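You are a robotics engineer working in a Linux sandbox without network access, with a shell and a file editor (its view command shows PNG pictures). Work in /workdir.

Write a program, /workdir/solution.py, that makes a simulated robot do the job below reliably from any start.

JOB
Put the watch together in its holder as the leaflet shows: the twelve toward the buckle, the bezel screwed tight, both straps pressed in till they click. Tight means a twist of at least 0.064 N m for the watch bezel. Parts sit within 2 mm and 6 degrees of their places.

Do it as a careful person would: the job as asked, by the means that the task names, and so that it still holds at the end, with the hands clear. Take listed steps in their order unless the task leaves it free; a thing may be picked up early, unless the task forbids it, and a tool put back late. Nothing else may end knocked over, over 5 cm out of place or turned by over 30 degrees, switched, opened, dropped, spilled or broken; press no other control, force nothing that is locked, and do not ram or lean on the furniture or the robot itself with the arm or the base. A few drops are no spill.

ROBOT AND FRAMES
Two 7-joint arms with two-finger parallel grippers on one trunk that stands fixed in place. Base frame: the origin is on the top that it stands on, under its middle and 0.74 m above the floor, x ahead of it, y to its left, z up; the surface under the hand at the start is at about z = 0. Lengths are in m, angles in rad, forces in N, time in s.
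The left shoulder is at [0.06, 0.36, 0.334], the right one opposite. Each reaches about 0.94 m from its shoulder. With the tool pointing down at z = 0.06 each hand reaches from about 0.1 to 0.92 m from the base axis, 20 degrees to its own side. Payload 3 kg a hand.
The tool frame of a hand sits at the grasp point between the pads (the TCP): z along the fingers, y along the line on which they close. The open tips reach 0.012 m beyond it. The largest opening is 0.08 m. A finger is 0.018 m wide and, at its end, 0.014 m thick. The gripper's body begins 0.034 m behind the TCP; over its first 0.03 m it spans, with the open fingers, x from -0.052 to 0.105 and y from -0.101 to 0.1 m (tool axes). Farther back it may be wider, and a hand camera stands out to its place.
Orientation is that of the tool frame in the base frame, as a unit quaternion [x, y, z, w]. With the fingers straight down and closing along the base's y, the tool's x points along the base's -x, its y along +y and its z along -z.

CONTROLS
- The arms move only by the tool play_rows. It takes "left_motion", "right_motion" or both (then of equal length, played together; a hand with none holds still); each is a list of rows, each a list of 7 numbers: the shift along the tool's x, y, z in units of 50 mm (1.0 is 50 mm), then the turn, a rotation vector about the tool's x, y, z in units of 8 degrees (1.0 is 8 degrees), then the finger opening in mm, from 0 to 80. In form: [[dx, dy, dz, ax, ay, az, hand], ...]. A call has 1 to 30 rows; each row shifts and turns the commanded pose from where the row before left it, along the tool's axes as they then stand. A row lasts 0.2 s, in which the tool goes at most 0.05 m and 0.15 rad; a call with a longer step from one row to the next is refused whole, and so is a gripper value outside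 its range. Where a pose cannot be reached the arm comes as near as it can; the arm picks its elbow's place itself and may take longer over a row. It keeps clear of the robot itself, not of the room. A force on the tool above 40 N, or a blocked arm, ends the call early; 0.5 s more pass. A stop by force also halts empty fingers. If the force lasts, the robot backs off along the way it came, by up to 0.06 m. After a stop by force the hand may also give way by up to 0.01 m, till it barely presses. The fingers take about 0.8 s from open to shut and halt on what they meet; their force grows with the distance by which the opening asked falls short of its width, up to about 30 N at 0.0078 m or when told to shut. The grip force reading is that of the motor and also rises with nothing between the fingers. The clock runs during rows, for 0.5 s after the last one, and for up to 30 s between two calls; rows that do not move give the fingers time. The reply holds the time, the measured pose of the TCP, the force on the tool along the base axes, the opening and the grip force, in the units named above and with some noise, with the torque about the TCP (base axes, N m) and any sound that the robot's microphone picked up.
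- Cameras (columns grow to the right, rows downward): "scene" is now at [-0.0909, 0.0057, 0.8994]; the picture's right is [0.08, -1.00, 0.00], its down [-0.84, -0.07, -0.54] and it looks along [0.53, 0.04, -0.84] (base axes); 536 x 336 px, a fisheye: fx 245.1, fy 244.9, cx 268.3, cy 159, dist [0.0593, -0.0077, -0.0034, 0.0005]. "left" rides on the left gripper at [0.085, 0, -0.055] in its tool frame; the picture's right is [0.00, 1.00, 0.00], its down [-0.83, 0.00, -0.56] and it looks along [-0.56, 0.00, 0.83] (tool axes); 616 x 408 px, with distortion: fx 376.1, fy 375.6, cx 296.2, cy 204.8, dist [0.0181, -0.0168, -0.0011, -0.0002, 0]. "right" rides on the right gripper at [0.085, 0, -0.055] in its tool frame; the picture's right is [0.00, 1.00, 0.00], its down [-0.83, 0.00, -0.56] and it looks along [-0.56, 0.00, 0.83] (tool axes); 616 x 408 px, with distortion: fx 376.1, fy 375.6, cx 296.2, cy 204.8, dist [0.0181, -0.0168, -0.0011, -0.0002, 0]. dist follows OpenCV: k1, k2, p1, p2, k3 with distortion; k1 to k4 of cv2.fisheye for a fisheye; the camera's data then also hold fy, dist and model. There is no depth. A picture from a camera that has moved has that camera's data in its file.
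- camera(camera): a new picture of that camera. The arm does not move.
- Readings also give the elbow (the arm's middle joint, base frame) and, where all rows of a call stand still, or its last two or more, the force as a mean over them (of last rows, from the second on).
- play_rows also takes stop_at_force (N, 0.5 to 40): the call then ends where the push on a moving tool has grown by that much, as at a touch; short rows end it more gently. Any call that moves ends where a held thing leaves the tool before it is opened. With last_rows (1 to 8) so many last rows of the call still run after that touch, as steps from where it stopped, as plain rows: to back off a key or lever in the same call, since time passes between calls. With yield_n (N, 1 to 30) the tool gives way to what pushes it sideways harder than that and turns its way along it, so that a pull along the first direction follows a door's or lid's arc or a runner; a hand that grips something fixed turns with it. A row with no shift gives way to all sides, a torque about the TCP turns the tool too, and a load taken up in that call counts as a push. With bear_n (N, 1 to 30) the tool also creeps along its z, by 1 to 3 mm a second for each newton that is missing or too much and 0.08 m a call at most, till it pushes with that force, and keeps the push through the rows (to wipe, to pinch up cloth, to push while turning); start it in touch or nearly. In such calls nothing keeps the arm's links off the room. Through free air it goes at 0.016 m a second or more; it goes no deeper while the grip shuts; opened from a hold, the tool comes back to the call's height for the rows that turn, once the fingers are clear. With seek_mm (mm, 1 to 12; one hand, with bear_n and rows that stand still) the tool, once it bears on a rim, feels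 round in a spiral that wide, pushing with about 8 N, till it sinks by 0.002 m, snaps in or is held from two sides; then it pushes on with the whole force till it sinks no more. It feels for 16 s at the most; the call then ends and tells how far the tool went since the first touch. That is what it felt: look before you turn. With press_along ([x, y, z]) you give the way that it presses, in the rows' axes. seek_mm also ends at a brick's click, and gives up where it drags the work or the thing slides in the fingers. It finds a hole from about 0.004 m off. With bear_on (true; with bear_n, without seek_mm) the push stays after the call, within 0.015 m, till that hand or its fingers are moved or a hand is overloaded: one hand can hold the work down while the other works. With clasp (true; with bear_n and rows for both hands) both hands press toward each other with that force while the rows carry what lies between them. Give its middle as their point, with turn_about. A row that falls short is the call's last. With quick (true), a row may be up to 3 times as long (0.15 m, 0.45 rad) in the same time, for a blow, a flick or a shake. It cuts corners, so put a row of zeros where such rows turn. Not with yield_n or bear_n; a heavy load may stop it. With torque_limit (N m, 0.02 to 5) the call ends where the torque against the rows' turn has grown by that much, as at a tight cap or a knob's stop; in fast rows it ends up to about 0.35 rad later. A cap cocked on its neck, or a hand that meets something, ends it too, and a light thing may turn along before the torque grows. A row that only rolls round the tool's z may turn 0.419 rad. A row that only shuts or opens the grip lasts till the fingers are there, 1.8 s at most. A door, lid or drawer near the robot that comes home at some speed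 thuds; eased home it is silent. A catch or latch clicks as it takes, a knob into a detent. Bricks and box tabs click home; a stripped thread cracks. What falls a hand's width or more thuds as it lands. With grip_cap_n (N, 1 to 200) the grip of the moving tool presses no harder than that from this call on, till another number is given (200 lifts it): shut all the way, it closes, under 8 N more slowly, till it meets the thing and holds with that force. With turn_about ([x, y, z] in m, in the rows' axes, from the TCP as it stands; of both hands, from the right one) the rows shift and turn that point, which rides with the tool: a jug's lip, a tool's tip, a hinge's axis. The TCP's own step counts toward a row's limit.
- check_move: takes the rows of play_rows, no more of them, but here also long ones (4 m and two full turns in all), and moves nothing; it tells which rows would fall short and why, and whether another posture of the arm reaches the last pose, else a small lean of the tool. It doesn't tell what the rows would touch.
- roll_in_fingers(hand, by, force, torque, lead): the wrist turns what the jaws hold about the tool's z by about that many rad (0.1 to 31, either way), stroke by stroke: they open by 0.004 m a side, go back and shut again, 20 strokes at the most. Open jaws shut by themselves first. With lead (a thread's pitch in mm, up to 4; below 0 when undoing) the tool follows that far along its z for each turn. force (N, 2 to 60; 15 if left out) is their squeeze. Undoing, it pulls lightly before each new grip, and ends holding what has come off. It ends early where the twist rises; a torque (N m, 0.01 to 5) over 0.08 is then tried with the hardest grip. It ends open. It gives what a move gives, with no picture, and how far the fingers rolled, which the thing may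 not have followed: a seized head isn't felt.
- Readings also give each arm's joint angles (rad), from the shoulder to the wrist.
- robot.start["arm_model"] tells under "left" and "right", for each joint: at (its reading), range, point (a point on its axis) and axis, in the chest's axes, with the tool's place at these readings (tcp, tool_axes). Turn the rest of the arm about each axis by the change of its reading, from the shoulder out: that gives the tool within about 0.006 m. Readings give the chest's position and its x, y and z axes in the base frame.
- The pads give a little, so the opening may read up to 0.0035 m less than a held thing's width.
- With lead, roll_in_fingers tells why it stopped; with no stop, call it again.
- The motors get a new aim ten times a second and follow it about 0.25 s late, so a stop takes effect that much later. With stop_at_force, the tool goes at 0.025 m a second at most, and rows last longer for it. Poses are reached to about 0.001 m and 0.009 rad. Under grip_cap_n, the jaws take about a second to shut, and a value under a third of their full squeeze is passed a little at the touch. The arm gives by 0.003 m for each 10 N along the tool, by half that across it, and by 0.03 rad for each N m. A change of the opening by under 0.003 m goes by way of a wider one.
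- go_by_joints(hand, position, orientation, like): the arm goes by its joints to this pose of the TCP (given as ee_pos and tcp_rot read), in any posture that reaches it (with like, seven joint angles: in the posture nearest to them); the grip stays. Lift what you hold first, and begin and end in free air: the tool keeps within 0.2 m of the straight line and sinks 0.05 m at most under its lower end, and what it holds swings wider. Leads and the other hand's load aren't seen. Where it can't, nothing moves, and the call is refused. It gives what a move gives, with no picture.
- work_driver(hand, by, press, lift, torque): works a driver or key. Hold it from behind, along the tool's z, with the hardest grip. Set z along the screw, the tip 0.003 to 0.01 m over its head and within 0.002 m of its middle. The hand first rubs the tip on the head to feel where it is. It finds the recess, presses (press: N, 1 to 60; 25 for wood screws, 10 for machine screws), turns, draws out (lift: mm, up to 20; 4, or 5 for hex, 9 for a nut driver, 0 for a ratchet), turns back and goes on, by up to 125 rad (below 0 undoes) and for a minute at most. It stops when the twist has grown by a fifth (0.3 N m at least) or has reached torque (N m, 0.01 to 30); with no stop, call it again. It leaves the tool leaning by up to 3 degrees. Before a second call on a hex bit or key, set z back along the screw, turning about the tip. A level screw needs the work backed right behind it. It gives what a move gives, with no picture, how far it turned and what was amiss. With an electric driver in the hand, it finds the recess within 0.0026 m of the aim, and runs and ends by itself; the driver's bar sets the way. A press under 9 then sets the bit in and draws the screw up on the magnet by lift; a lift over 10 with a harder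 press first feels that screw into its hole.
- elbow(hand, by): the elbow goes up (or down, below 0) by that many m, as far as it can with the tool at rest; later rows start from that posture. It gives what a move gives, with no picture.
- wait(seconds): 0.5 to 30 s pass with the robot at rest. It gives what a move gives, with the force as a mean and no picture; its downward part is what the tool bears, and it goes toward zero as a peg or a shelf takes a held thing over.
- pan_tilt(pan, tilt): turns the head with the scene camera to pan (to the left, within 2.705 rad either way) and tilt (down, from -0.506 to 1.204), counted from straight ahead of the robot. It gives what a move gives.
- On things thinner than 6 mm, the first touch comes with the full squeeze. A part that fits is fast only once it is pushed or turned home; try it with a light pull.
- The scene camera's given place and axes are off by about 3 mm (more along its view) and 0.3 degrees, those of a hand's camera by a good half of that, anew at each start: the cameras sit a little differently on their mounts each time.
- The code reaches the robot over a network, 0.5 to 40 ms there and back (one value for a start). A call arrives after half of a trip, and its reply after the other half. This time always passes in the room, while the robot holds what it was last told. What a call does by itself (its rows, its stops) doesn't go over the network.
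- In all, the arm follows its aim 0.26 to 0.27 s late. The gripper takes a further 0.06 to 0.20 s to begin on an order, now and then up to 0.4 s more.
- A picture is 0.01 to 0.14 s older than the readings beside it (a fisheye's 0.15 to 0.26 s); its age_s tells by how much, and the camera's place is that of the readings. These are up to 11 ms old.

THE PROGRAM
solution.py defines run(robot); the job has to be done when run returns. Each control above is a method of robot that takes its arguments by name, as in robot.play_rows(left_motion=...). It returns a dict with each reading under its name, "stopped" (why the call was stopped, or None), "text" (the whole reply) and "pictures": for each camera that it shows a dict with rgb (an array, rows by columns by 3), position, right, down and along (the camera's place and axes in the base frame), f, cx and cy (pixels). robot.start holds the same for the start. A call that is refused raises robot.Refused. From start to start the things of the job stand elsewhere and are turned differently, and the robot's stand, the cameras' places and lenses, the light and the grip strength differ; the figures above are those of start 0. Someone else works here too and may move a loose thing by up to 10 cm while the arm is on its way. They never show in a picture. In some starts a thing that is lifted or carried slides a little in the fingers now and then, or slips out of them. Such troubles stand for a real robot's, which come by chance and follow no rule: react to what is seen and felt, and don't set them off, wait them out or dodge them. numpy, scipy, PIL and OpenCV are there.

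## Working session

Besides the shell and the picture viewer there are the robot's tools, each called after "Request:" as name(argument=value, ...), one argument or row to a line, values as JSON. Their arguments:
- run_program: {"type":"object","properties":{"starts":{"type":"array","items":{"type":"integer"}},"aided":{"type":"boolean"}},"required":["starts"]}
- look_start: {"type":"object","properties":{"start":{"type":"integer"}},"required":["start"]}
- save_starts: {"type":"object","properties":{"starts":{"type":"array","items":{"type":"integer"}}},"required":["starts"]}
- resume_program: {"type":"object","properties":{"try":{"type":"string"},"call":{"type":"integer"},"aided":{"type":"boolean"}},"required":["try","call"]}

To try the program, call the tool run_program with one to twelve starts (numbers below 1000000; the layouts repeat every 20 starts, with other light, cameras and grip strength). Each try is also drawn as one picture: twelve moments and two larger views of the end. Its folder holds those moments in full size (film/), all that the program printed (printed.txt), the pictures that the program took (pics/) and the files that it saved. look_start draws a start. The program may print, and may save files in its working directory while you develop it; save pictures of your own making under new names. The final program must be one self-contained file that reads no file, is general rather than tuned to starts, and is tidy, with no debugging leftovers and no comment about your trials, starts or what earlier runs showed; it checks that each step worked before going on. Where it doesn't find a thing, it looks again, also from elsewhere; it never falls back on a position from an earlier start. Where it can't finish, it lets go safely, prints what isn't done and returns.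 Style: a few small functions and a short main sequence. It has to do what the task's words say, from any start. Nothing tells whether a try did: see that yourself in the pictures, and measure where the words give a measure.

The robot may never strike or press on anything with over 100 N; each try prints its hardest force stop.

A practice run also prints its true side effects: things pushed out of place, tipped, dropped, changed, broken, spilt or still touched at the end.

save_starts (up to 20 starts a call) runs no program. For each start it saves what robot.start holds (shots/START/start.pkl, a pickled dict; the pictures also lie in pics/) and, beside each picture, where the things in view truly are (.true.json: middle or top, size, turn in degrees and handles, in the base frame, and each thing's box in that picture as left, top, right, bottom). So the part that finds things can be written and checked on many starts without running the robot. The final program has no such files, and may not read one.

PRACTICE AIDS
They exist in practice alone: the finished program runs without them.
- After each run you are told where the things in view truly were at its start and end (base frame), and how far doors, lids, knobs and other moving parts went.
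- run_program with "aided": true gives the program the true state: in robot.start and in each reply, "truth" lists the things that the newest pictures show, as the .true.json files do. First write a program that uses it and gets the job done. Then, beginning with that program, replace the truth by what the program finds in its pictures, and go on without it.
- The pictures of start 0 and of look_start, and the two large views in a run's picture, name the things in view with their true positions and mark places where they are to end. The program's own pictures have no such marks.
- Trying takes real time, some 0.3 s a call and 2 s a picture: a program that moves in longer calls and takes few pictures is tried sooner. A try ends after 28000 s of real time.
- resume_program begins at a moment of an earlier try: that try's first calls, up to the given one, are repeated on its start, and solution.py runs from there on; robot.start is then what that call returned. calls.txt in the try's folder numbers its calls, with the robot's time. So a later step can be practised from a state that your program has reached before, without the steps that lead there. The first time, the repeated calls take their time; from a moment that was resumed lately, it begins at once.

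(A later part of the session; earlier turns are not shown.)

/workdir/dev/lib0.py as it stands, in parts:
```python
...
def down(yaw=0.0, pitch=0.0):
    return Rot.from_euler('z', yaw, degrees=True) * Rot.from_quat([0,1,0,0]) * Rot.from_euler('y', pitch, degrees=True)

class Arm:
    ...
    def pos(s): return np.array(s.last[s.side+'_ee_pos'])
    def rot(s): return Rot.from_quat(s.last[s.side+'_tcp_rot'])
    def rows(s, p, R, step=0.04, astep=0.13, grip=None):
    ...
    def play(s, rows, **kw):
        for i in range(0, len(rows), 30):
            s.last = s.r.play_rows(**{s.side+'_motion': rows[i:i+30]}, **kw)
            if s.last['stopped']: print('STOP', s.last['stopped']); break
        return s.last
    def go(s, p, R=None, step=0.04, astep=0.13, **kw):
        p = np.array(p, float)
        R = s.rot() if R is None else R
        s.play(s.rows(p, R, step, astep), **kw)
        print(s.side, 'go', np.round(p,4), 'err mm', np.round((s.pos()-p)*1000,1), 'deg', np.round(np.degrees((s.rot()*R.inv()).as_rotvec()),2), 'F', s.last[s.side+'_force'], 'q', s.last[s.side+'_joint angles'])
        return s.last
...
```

Request:
run_program(
  starts=[0],
  aided=true,
)

```text
start 0: the program ran to its end; ended at 25 s after 30 calls; force stops 0; side effects: none; picture: runs/004_start0/film.png
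truly, at the start (base frame, m): watch movement middle [0.303, 0.1, 0.026], turned -115.0 degrees; watch bezel middle [0.243, -0.168, 0.027], turned -90.0 degrees; buckle strap middle [0.367, -0.113, 0.024], turned -90.0 degrees; long watch strap middle [0.367, 0.111, 0.023], turned -90.0 degrees; watch leaflet middle [0.549, -0.047, 0.133], turned -81.0 degrees
truly, at the end (base frame, m): watch movement middle [0.303, 0.1, 0.026], turned -115.0 degrees; watch glass middle [0.313, 0.0, 0.024], turned -90.0 degrees; watch bezel middle [0.243, -0.168, 0.027], turned -90.0 degrees; buckle strap middle [0.367, -0.113, 0.024], turned -90.0 degrees; long watch strap middle [0.367, 0.111, 0.023], turned -90.0 degrees; watch board middle [0.288, 0.0, 0.018], turned -90.0 degrees; open watch case middle [0.236, 0.0, 0.035], turned -90.0 degrees; watch leaflet middle [0.549, -0.047, 0.133], turned -81.0 degrees; pink polishing cloth middle [0.341, -0.484, 0.04]; cloth basket middle [0.423, -0.5, 0.04], turned -90.0 degrees; purple display cloth middle [0.487, -0.548, 0.034]; yellow dusting cloth middle [0.353, -0.583, 0.045]
35  -0.113  0.07 ] err mm [ 0.3  1.3 -2.7] deg [-0.11  0.11  0.  ] F [-0.7, -0.7, 0.1] q [-1.162, -0.792, 2.201, 2.121, 0.99, 0.761, 0.38]
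left go [0.35  0.111 0.07 ] err mm [-6.6  2.5  1.1] deg [-0.11  0.    0.11] F [0.5, 0.8, 0.1] q [-1.061, -0.464, 2.004, 2.697, 1.084, 0.478, -0.045]
dict_keys(['stopped', 'text', 'taken', 'truth', 'pictures']) taken
{'name': 'watch movement', 'centre': [0.303, 0.1, 0.026], 'size': [0.036, 0.036, 0.005], 'yaw': -115.0, 'tilt': 0, 'foot_top_z': [0.023, 0.028]}
{'name': 'watch bezel', 'centre': [0.243, -0.168, 0.027], 'size': [0.048, 0.048, 0.008], 'yaw': -90.0, 'tilt': 0, 'foot_top_z': [0.023, 0.03]}
{'name': 'buckle strap', 'centre': [0.367, -0.113, 0.024], 'size': [0.09, 0.025, 0.006], 'yaw': -90.0, 'tilt': 0, 'foot_top_z': [0.021, 0.027]}
{'name': 'long watch strap', 'centre': [0.367, 0.111, 0.023], 'size': [0.107, 0.022, 0.005], 'yaw': -90.0, 'tilt': 0, 'foot_top_z': [0.021, 0.026]}
{'name': 'open watch case', 'centre': [0.236, 0.0, 0.035], 'size': [0.061, 0.05, 0.012], 'yaw': -90.0, 'tilt': 0, 'foot_top_z': [0.029, 0.041]}
{'name': 'watch board', 'centre': [0.288, 0.0, 0.018], 'size': [0.42, 0.22, 0.035], 'yaw': -90.0, 'tilt': 0, 'foot_top_z': [0.0, 0.035]}
{'name': 'watch leaflet', 'centre': [0.549, -0.047, 0.133], 'size': [0.42, 0.193, 0.265], 'yaw': -81.0, 'tilt': 0, 'foot_top_z': [0.0, 0.265]}
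{'name': 'pink polishing cloth', 'centre': [0.341, -0.484, 0.04], 'corners': [[0.388, -0.407, 0.016], [0.338, -0.394, 0.033], [0.288, -0.563, 0.08], [0.377, -0.586, 0.063]], 'top_z': 0.098}
{'name': 'cloth basket', 'centre': [0.423, -0.5, 0.04], 'size': [0.24, 0.29, 0.08], 'yaw': -90.0, 'tilt': 0, 'foot_top_z': [0.0, 0.08]}
{'name': 'purple display cloth', 'centre': [0.487, -0.548, 0.034], 'corners': [[0.516, -0.458, 0.006], [0.482, -0.453, 0.013], [0.422, -0.579, 0.054], [0.506, -0.624, 0.082]], 'top_z': 0.115}
{'name': 'yellow dusting cloth', 'centre': [0.353, -0.583, 0.045], 'corners': [[0.391, -0.501, 0.013], [0.355, -0.488, 0.018], [0.298, -0.633, 0.05], [0.369, -0.665, 0.029]], 'top_z': 0.093}
{'name': 'dial rim', 'centre': [0.303, -0.1, 0.024], 'size': [0.036, 0.036, 0.002], 'yaw': -90.0, 'tilt': 0, 'foot_top_z': [0.023, 0.025]}
{'name': 'watch glass', 'centre': [0.313, 0.0, 0.024], 'size': [0.036, 0.036, 0.002], 'yaw': -90.0, 'tilt': 0, 'foot_top_z': [0.023, 0.025]}
{'name': 'movement spacer ring', 'centre': [0.243, 0.165, 0.025], 'size': [0.036, 0.036, 0.004], 'yaw': -90.0, 'tilt': 0, 'foot_top_z': [0.023, 0.028]}
```

```bash
cd /workdir; grep " go " runs/004_start0/printed.txt; ls runs/004_start0/pics; python3 -c "
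import cv2, glob, numpy as np
fs=sorted(glob.glob('runs/004_start0/pics/*_left.png'))[1:]
ims=[cv2.imread(f)[::-1,::-1] for f in fs]
cv2.imwrite('pics/leaf.png', np.vstack([np.hstack(ims[0:3]), np.hstack(ims[3:6])]))
cv2.imwrite('pics/parts.png', np.vstack([np.hstack(ims[6:9]), np.hstack(ims[9:12]), np.hstack(ims[12:14]+[ims[5]])]))
"
```

```text
left go [0.28   0.2658 0.35  ] err mm [-1.8 -0.2 -0.9] deg [ 0.   -0.34  0.11] F [-0.6, -0.8, 1.2] q [0.213, -1.112, 0.159, 2.868, 0.145, 1.379, 0.258]
right go [ 0.4  -0.35  0.35] err mm [-0.7  0.9  0.4] deg [ 0.11 -0.23  0.  ] F [-0.2, -0.2, 0.0] q [0.093, -0.682, -0.056, 2.653, -0.035, 1.166, 0.063]
left go [0.33 0.06 0.26] err mm [-0.2  0.9  0.7] deg [ 0.27  0.55 -0.19] F [0.4, -1.0, 0.6] q [0.173, -0.581, 0.805, 2.78, 0.243, 0.59, 0.738]
left go [ 0.33 -0.05  0.26] err mm [-0.8 -1.3 -0.4] deg [-0.02 -0.04  0.11] F [-0.2, -0.5, -0.5] q [-0.126, -0.351, 1.187, 2.494, 0.033, 0.609, 1.044]
left go [ 0.33 -0.16  0.26] err mm [ 3.  -0.8 -1.3] deg [-0.02 -0.04  0.11] F [-0.1, -0.2, -0.3] q [-0.834, -0.374, 1.939, 2.143, 0.044, 0.712, 1.126]
left go [ 0.33 -0.15  0.15] err mm [-0.2  0.7  1.7] deg [-0.34 -0.15 -0.06] F [-0.4, 0.1, 0.5] q [-1.037, -0.532, 2.187, 2.232, 0.215, 0.468, 1.063]
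left go [0.33 0.03 0.15] err mm [-2.4 -2.2 -1.8] deg [-0.21 -0.04 -0.15] F [-0.1, 0.0, -0.3] q [-0.485, -0.312, 1.527, 2.77, 0.047, 0.209, 1.019]
left go [0.28 0.   0.2 ] err mm [1.2 1.2 2. ] deg [ 0.23  0.   -0.11] F [-0.4, 0.6, -0.7] q [0.049, -0.283, 1.002, 2.62, 0.365, 0.716, 0.749]
left go [0.226 0.    0.07 ] err mm [ 1.6 -1.3  1.1] deg [ 0.   -0.23  0.11] F [-0.1, -0.7, 0.3] q [0.213, 0.281, 0.784, 2.681, -0.672, 0.325, 1.623]
left go [0.233 0.165 0.07 ] err mm [ 0.5  1.7 -0.3] deg [0.   0.11 0.  ] F [0.2, -0.2, -0.3] q [-0.408, -0.215, 1.607, 3.033, 1.14, 0.239, 0.07]
left go [0.293 0.1   0.07 ] err mm [-2.5  2.3 -0.6] deg [0.34 0.23 0.  ] F [-0.1, 0.6, 0.1] q [-0.848, -0.421, 1.953, 2.777, 1.11, 0.438, 0.063]
left go [0.293 0.    0.07 ] err mm [-0.1 -3.9  2.7] deg [0.11 0.11 0.11] F [0.5, 0.2, -0.4] q [-0.897, -0.585, 2.059, 2.524, 1.059, 0.593, 0.267]
left go [ 0.293 -0.1    0.07 ] err mm [ 0.9  2.7 -3.3] deg [0.11 0.11 0.11] F [0.7, 0.4, 0.7] q [-0.986, -0.745, 2.154, 2.255, 1.037, 0.719, 0.412]
left go [ 0.233 -0.168  0.07 ] err mm [ 1.5 -2.   4.6] deg [-0.46 -0.34 -0.23] F [-0.4, -1.1, 0.9] q [-0.93, -0.777, 2.199, 2.117, 0.965, 0.756, 0.625]
left go [ 0.35  -0.113  0.07 ] err mm [ 0.3  1.3 -2.7] deg [-0.11  0.11  0.  ] F [-0.7, -0.7, 0.1] q [-1.162, -0.792, 2.201, 2.121, 0.99, 0.761, 0.38]
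left go [0.35  0.111 0.07 ] err mm [-6.6  2.5  1.1] deg [-0.11  0.    0.11] F [0.5, 0.8, 0.1] q [-1.061, -0.464, 2.004, 2.697, 1.084, 0.478, -0.045]
000_left.json
000_left.png
000_right.json
000_right.png
000_scene.json
000_scene.png
005_left.json
005_left.png
007_left.json
007_left.png
009_left.json
009_left.png
011_left.json
011_left.png
014_left.json
014_left.png
016_left.json
016_left.png
018_left.json
018_left.png
021_left.json
021_left.png
023_left.json
023_left.png
025_left.json
025_left.png
027_left.json
027_left.png
029_left.json
029_left.png
032_left.json
032_left.png
034_left.json
034_left.png
```

View /workdir/pics/leaf.png

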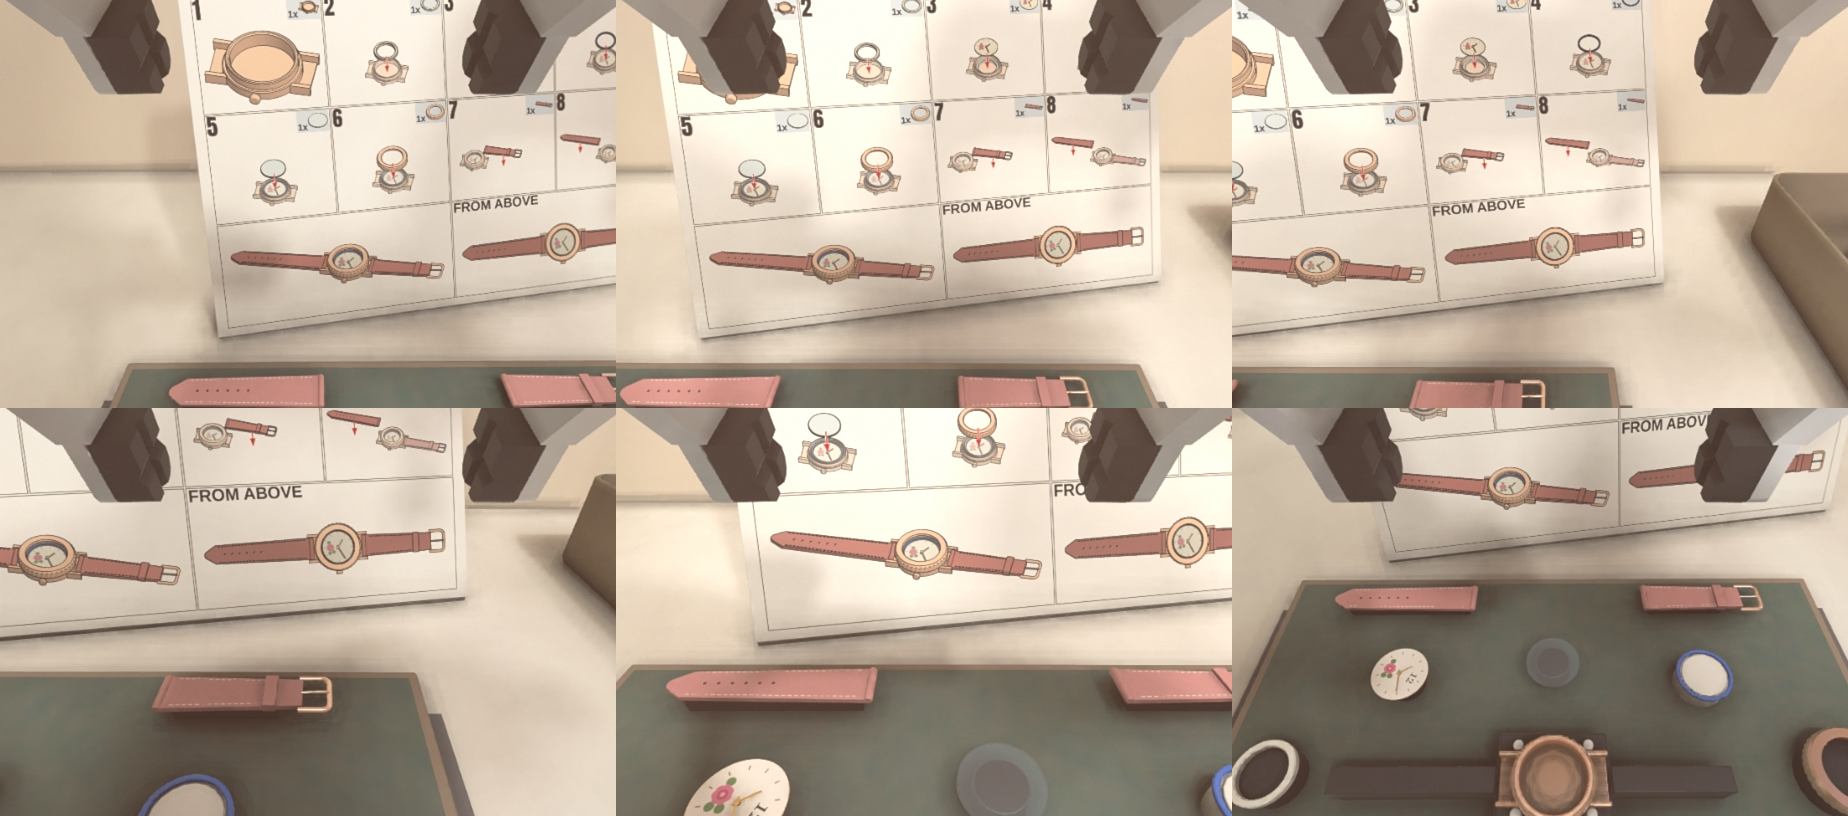

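View /workdir/pics/parts.png

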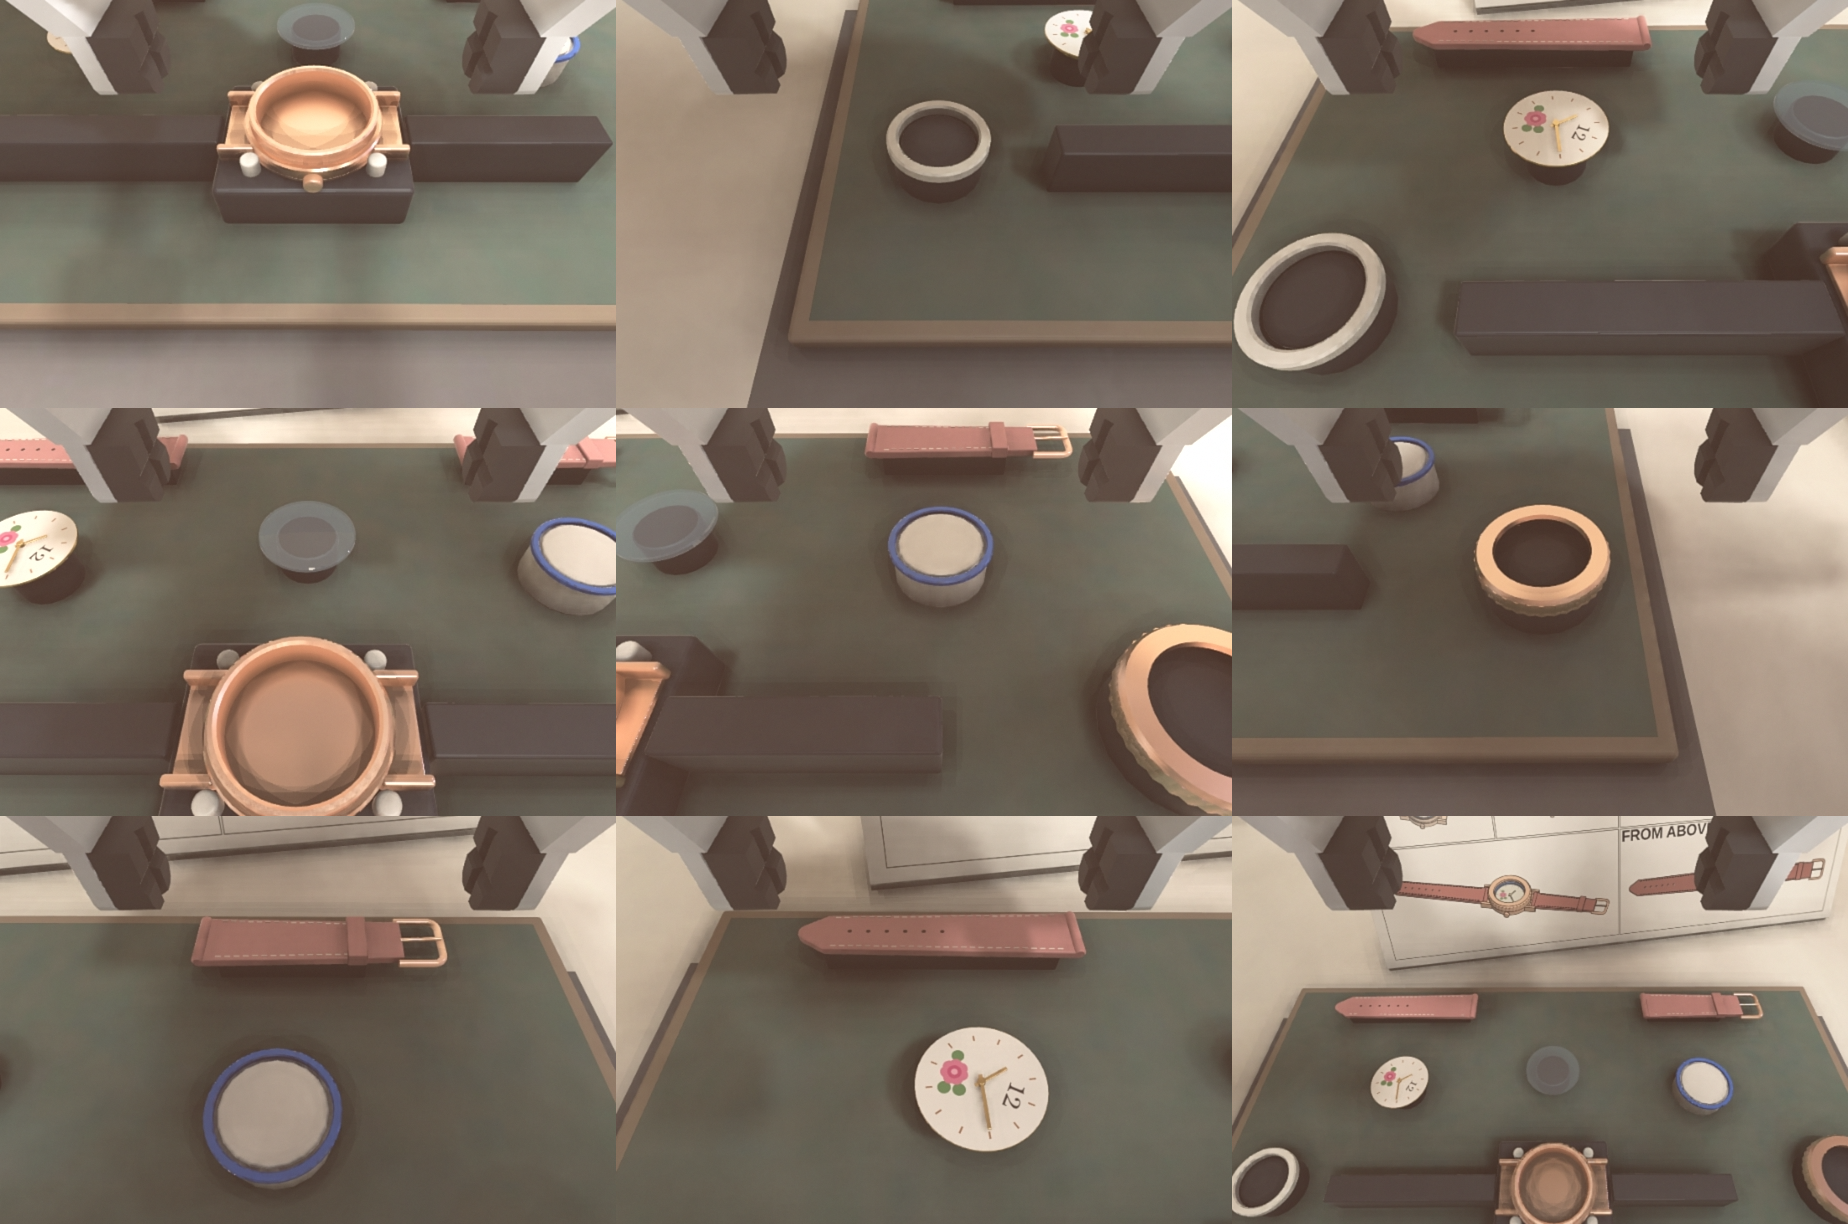

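View /workdir/runs/004_start0/film.png

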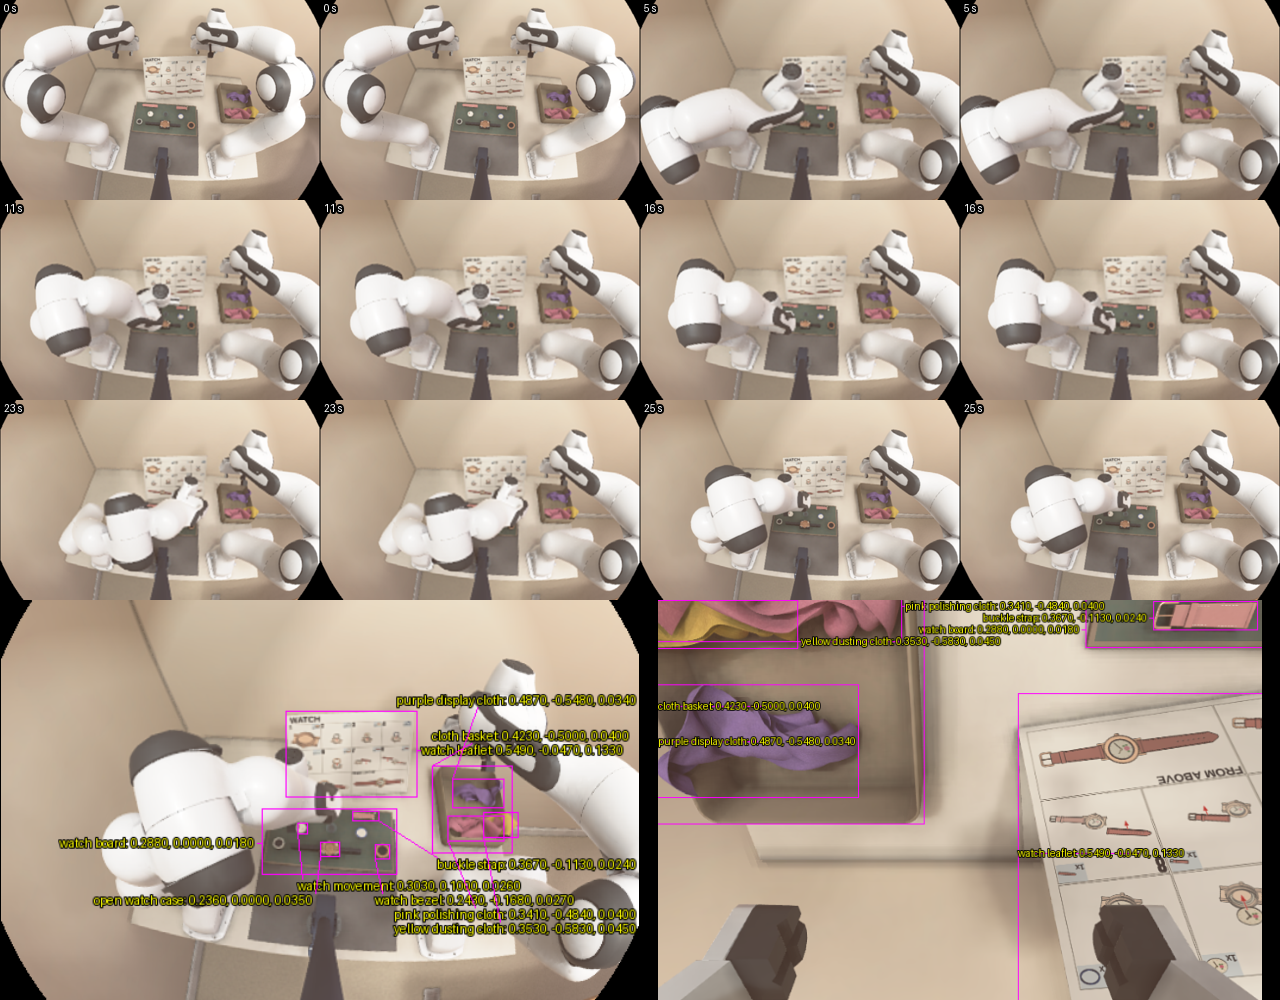

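```bash
cd /workdir; python3 -c "
import cv2, glob, numpy as np
a=cv2.imread('runs/004_start0/pics/018_left.png')[::-1,::-1]
b=cv2.imread('runs/004_start0/pics/025_left.png')[::-1,::-1]
c=cv2.imread('shots/0/pics/000_right.png')[::-1,::-1]
A=cv2.resize(a[50:230,195:435],None,fx=4,fy=4,interpolation=cv2.INTER_CUBIC)
B=cv2.resize(b[228:408,150:450][:, :240+60],None,fx=3.2,fy=3.2,interpolation=cv2.INTER_CUBIC)
C=cv2.resize(c[0:120,0:240],None,fx=4,fy=4,interpolation=cv2.INTER_CUBIC)
C=np.clip(C.astype(float)*1.5,0,255).astype(np.uint8)
D=cv2.resize(c[0:120,376:616],None,fx=4,fy=4,interpolation=cv2.INTER_CUBIC)
D=np.clip(D.astype(float)*1.5,0,255).astype(np.uint8)
B=np.vstack([B,np.zeros((720-B.shape[0],B.shape[1],3),np.uint8)])
cv2.imwrite('pics/z.png', np.vstack([np.hstack([A,B]),np.hstack([C,D])]))
"; cat runs/004_start0/calls.txt | head
```

```text
1 1.8 s play_rows
2 3.5 s play_rows
3 5.4 s play_rows
4 5.5 s camera
5 6.6 s play_rows
6 6.7 s camera
7 7.8 s play_rows
8 7.8 s camera
9 9.0 s play_rows
10 9.0 s camera
```

View /workdir/pics/z.png

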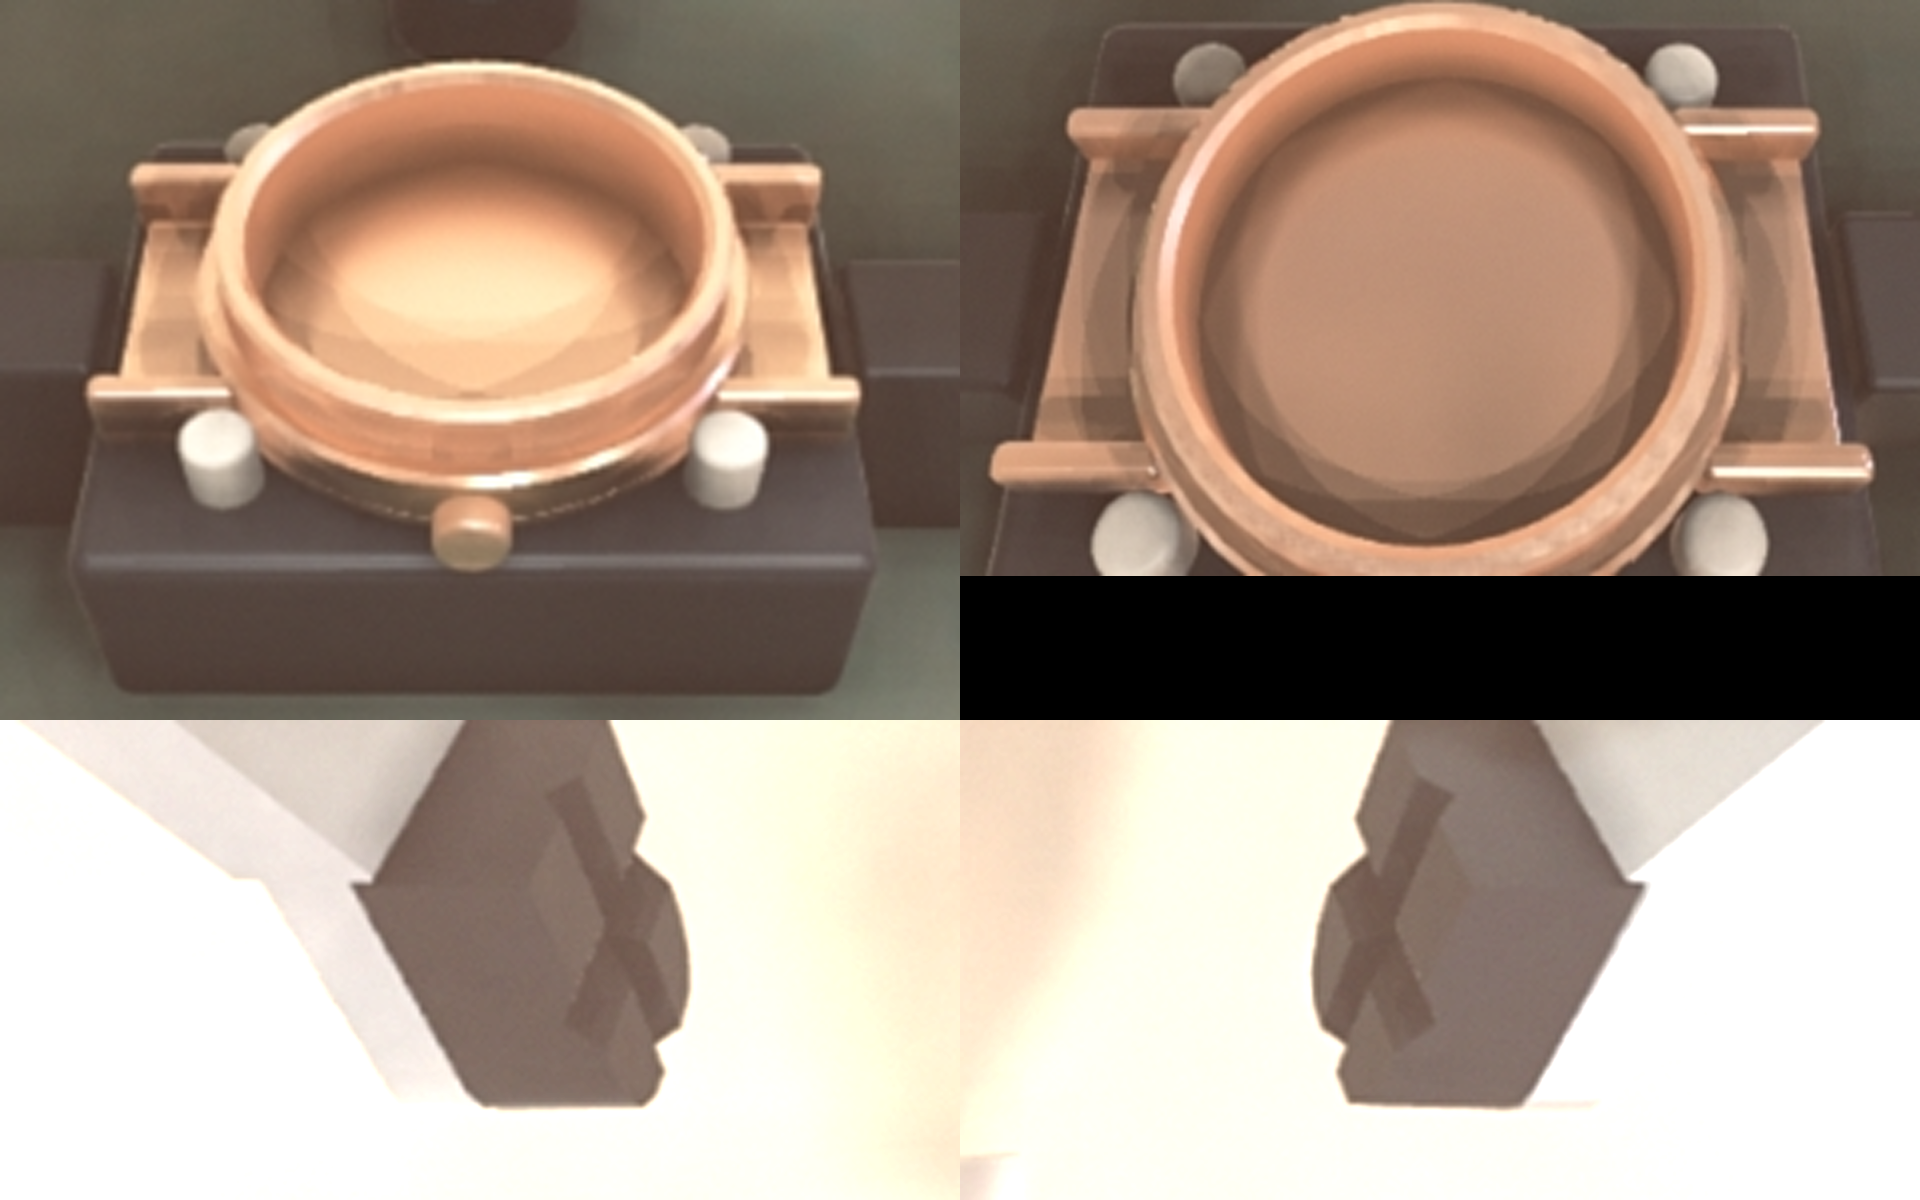

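```bash
cd /workdir; cat dev/lib0.py > solution.py; cat >> solution.py <<'EOF'

def run(robot):
    L = Arm(robot, 'left'); A = Arm(robot, 'right')
    L.go([0.4, 0.4, 0.35], down(0))
    A.go([0.3, -0.2, 0.33], down(0))
    still = lambda n: [[0,0,0,0,0,0,A.grip]]*n
    def rep(tag, p, R):
        print('   ', tag, A.last['t'], np.round((A.pos()-p)*1000,1), np.round(np.degrees((A.rot()*R.inv()).as_rotvec()),2), A.last['right_force'], A.last['right_ft_torque'])
    for p, R in (([0.236,0,0.10], down(0)), ([0.243,0.165,0.08], down(20)), ([0.236,0,0.07], down(60))):
        p = np.array(p)
        A.go(p, R)
        for k in range(2):
            A.play(still(3)); rep('still', p, R)
        A.last = robot.wait(seconds=1); rep('wait', p, R)
        for k in range(4):
            A.play(A.rows(p, R)+still(2)); rep('corr', p, R)
        for k in range(8):
            A.play([[0.004,0,0,0,0,0,80]]+still(2)); rep('step .2mm', p, R)
        for k in range(8):
            A.play([[-0.004,0,0,0,0,0,80]]+still(2)); rep('step -.2mm', p, R)
    print(A.last['text'])
    print(robot.check_move(right_motion=A.rows(np.array([0.15,-0.2,0.05]), down(0))))
EOF
```

```text
(no output)
```

Request:
run_program(
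  starts=[0],
  aided=true,
)

```text
start 0: the program ran to its end; ended at 90 s after 75 calls; force stops 0; side effects: none; picture: runs/005_start0/film.png
truly, at the start (base frame, m): watch movement middle [0.303, 0.1, 0.026], turned -115.0 degrees; watch bezel middle [0.243, -0.168, 0.027], turned -90.0 degrees; buckle strap middle [0.367, -0.113, 0.024], turned -90.0 degrees; long watch strap middle [0.367, 0.111, 0.023], turned -90.0 degrees; watch leaflet middle [0.549, -0.047, 0.133], turned -81.0 degrees
truly, at the end (base frame, m): watch movement middle [0.303, 0.1, 0.026], turned -115.0 degrees; watch glass middle [0.313, 0.0, 0.024], turned -90.0 degrees; long watch strap middle [0.367, 0.111, 0.023], turned -90.0 degrees; open watch case middle [0.236, 0.0, 0.035], turned -90.0 degrees; watch board middle [0.288, 0.0, 0.018], turned -90.0 degrees; watch leaflet middle [0.549, -0.047, 0.133], turned -81.0 degrees
35  0.07 -0.16] [0.7, 1.0, -1.4] [0.0, 0.0, -0.01]
t: 90.0
left_ee_pos: [0.3983, 0.3984, 0.3504]
left_tcp_rot: [0.0, 1.0, 0.0, 0.0]
left_force: [0.2, 0.7, 0.1]
left_mean force: [0.22, -0.17, -0.12]
left_ft_torque: [-0.02, -0.01, 0.0]
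left_opening: 0.0801
left_finger_force: 0.2
left_joint angles: [-0.033, -0.677, -0.072, 2.649, -0.049, 1.169, -0.07]
left_elbow: [-0.0742, 0.364, 0.6318]
right_ee_pos: [0.235, 0.0015, 0.0707]
right_tcp_rot: [-0.499, 0.867, 0.003, 0.001]
right_force: [0.7, 1.0, -1.4]
right_mean force: [0.17, -0.16, -0.35]
right_ft_torque: [0.0, 0.0, -0.01]
right_opening: 0.0801
right_finger_force: 0.0
right_joint angles: [0.257, 0.272, 0.731, 2.677, -0.621, 0.309, 0.524]
right_elbow: [0.1856, -0.2712, 0.6209]
right joints allow a turn about the tool's z of: [2.793, -4.538]
chest position: [0.0, 0.0001, 0.334]
chest axes: [[1.0, 0.0, 0.0], [0.0, 1.0, 0.0], [0.0, 0.0, 1.0]]
head pan, tilt: [0.082, 1.005]
{'stopped': None, 'text': 'right hand would fall short: row 8, 9 (row 8: joint 1, 4 at its end (1 is at the shoulder); short by 0.023 m and 0.105 rad; no clear posture reaches the last pose from here; it does with the tool turned by [-0.262, 0.0, 0.0] rad about the base axes)', 'right hand would fall short': 'row 8, 9 (row 8: joint 1, 4 at its end (1 is at the shoulder); short by 0.023 m and 0.105 rad; no clear posture reaches the last pose from here; it does with the tool turned by [-0.262, 0.0, 0.0] rad about the base axes)', 'truth': [{'name': 'watch movement', 'centre': [0.303, 0.1, 0.026], 'size': [0.036, 0.036, 0.005], 'yaw': -115.0, 'tilt': 0, 'foot_top_z': [0.023, 0.028]}, {'name': 'watch bezel', 'centre': [0.243, -0.168, 0.027], 'size': [0.048, 0.048, 0.008], 'yaw': -90.0, 'tilt': 0, 'foot_top_z': [0.023, 0.03]}, {'name': 'buckle strap', 'centre': [0.367, -0.113, 0.024], 'size': [0.09, 0.025, 0.006], 'yaw': -90.0, 'tilt': 0, 'foot_top_z': [0.021, 0.027]}, {'name': 'long watch strap', 'centre': [0.367, 0.111, 0.023], 'size': [0.107, 0.022, 0.005], 'yaw': -90.0, 'tilt': 0, 'foot_top_z':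 [0.021, 0.026]}, {'name': 'open watch case', 'centre': [0.236, 0.0, 0.035], 'size': [0.061, 0.05, 0.012], 'yaw': -90.0, 'tilt': 0, 'foot_top_z': [0.029, 0.041]}, {'name': 'watch board', 'centre': [0.288, 0.0, 0.018], 'size': [0.42, 0.22, 0.035], 'yaw': -90.0, 'tilt': 0, 'foot_top_z': [0.0, 0.035]}, {'name': 'watch leaflet', 'centre': [0.549, -0.047, 0.133], 'size': [0.42, 0.193, 0.265], 'yaw': -81.0, 'tilt': 0, 'foot_top_z': [0.0, 0.265]}], 'pictures': {}}
```

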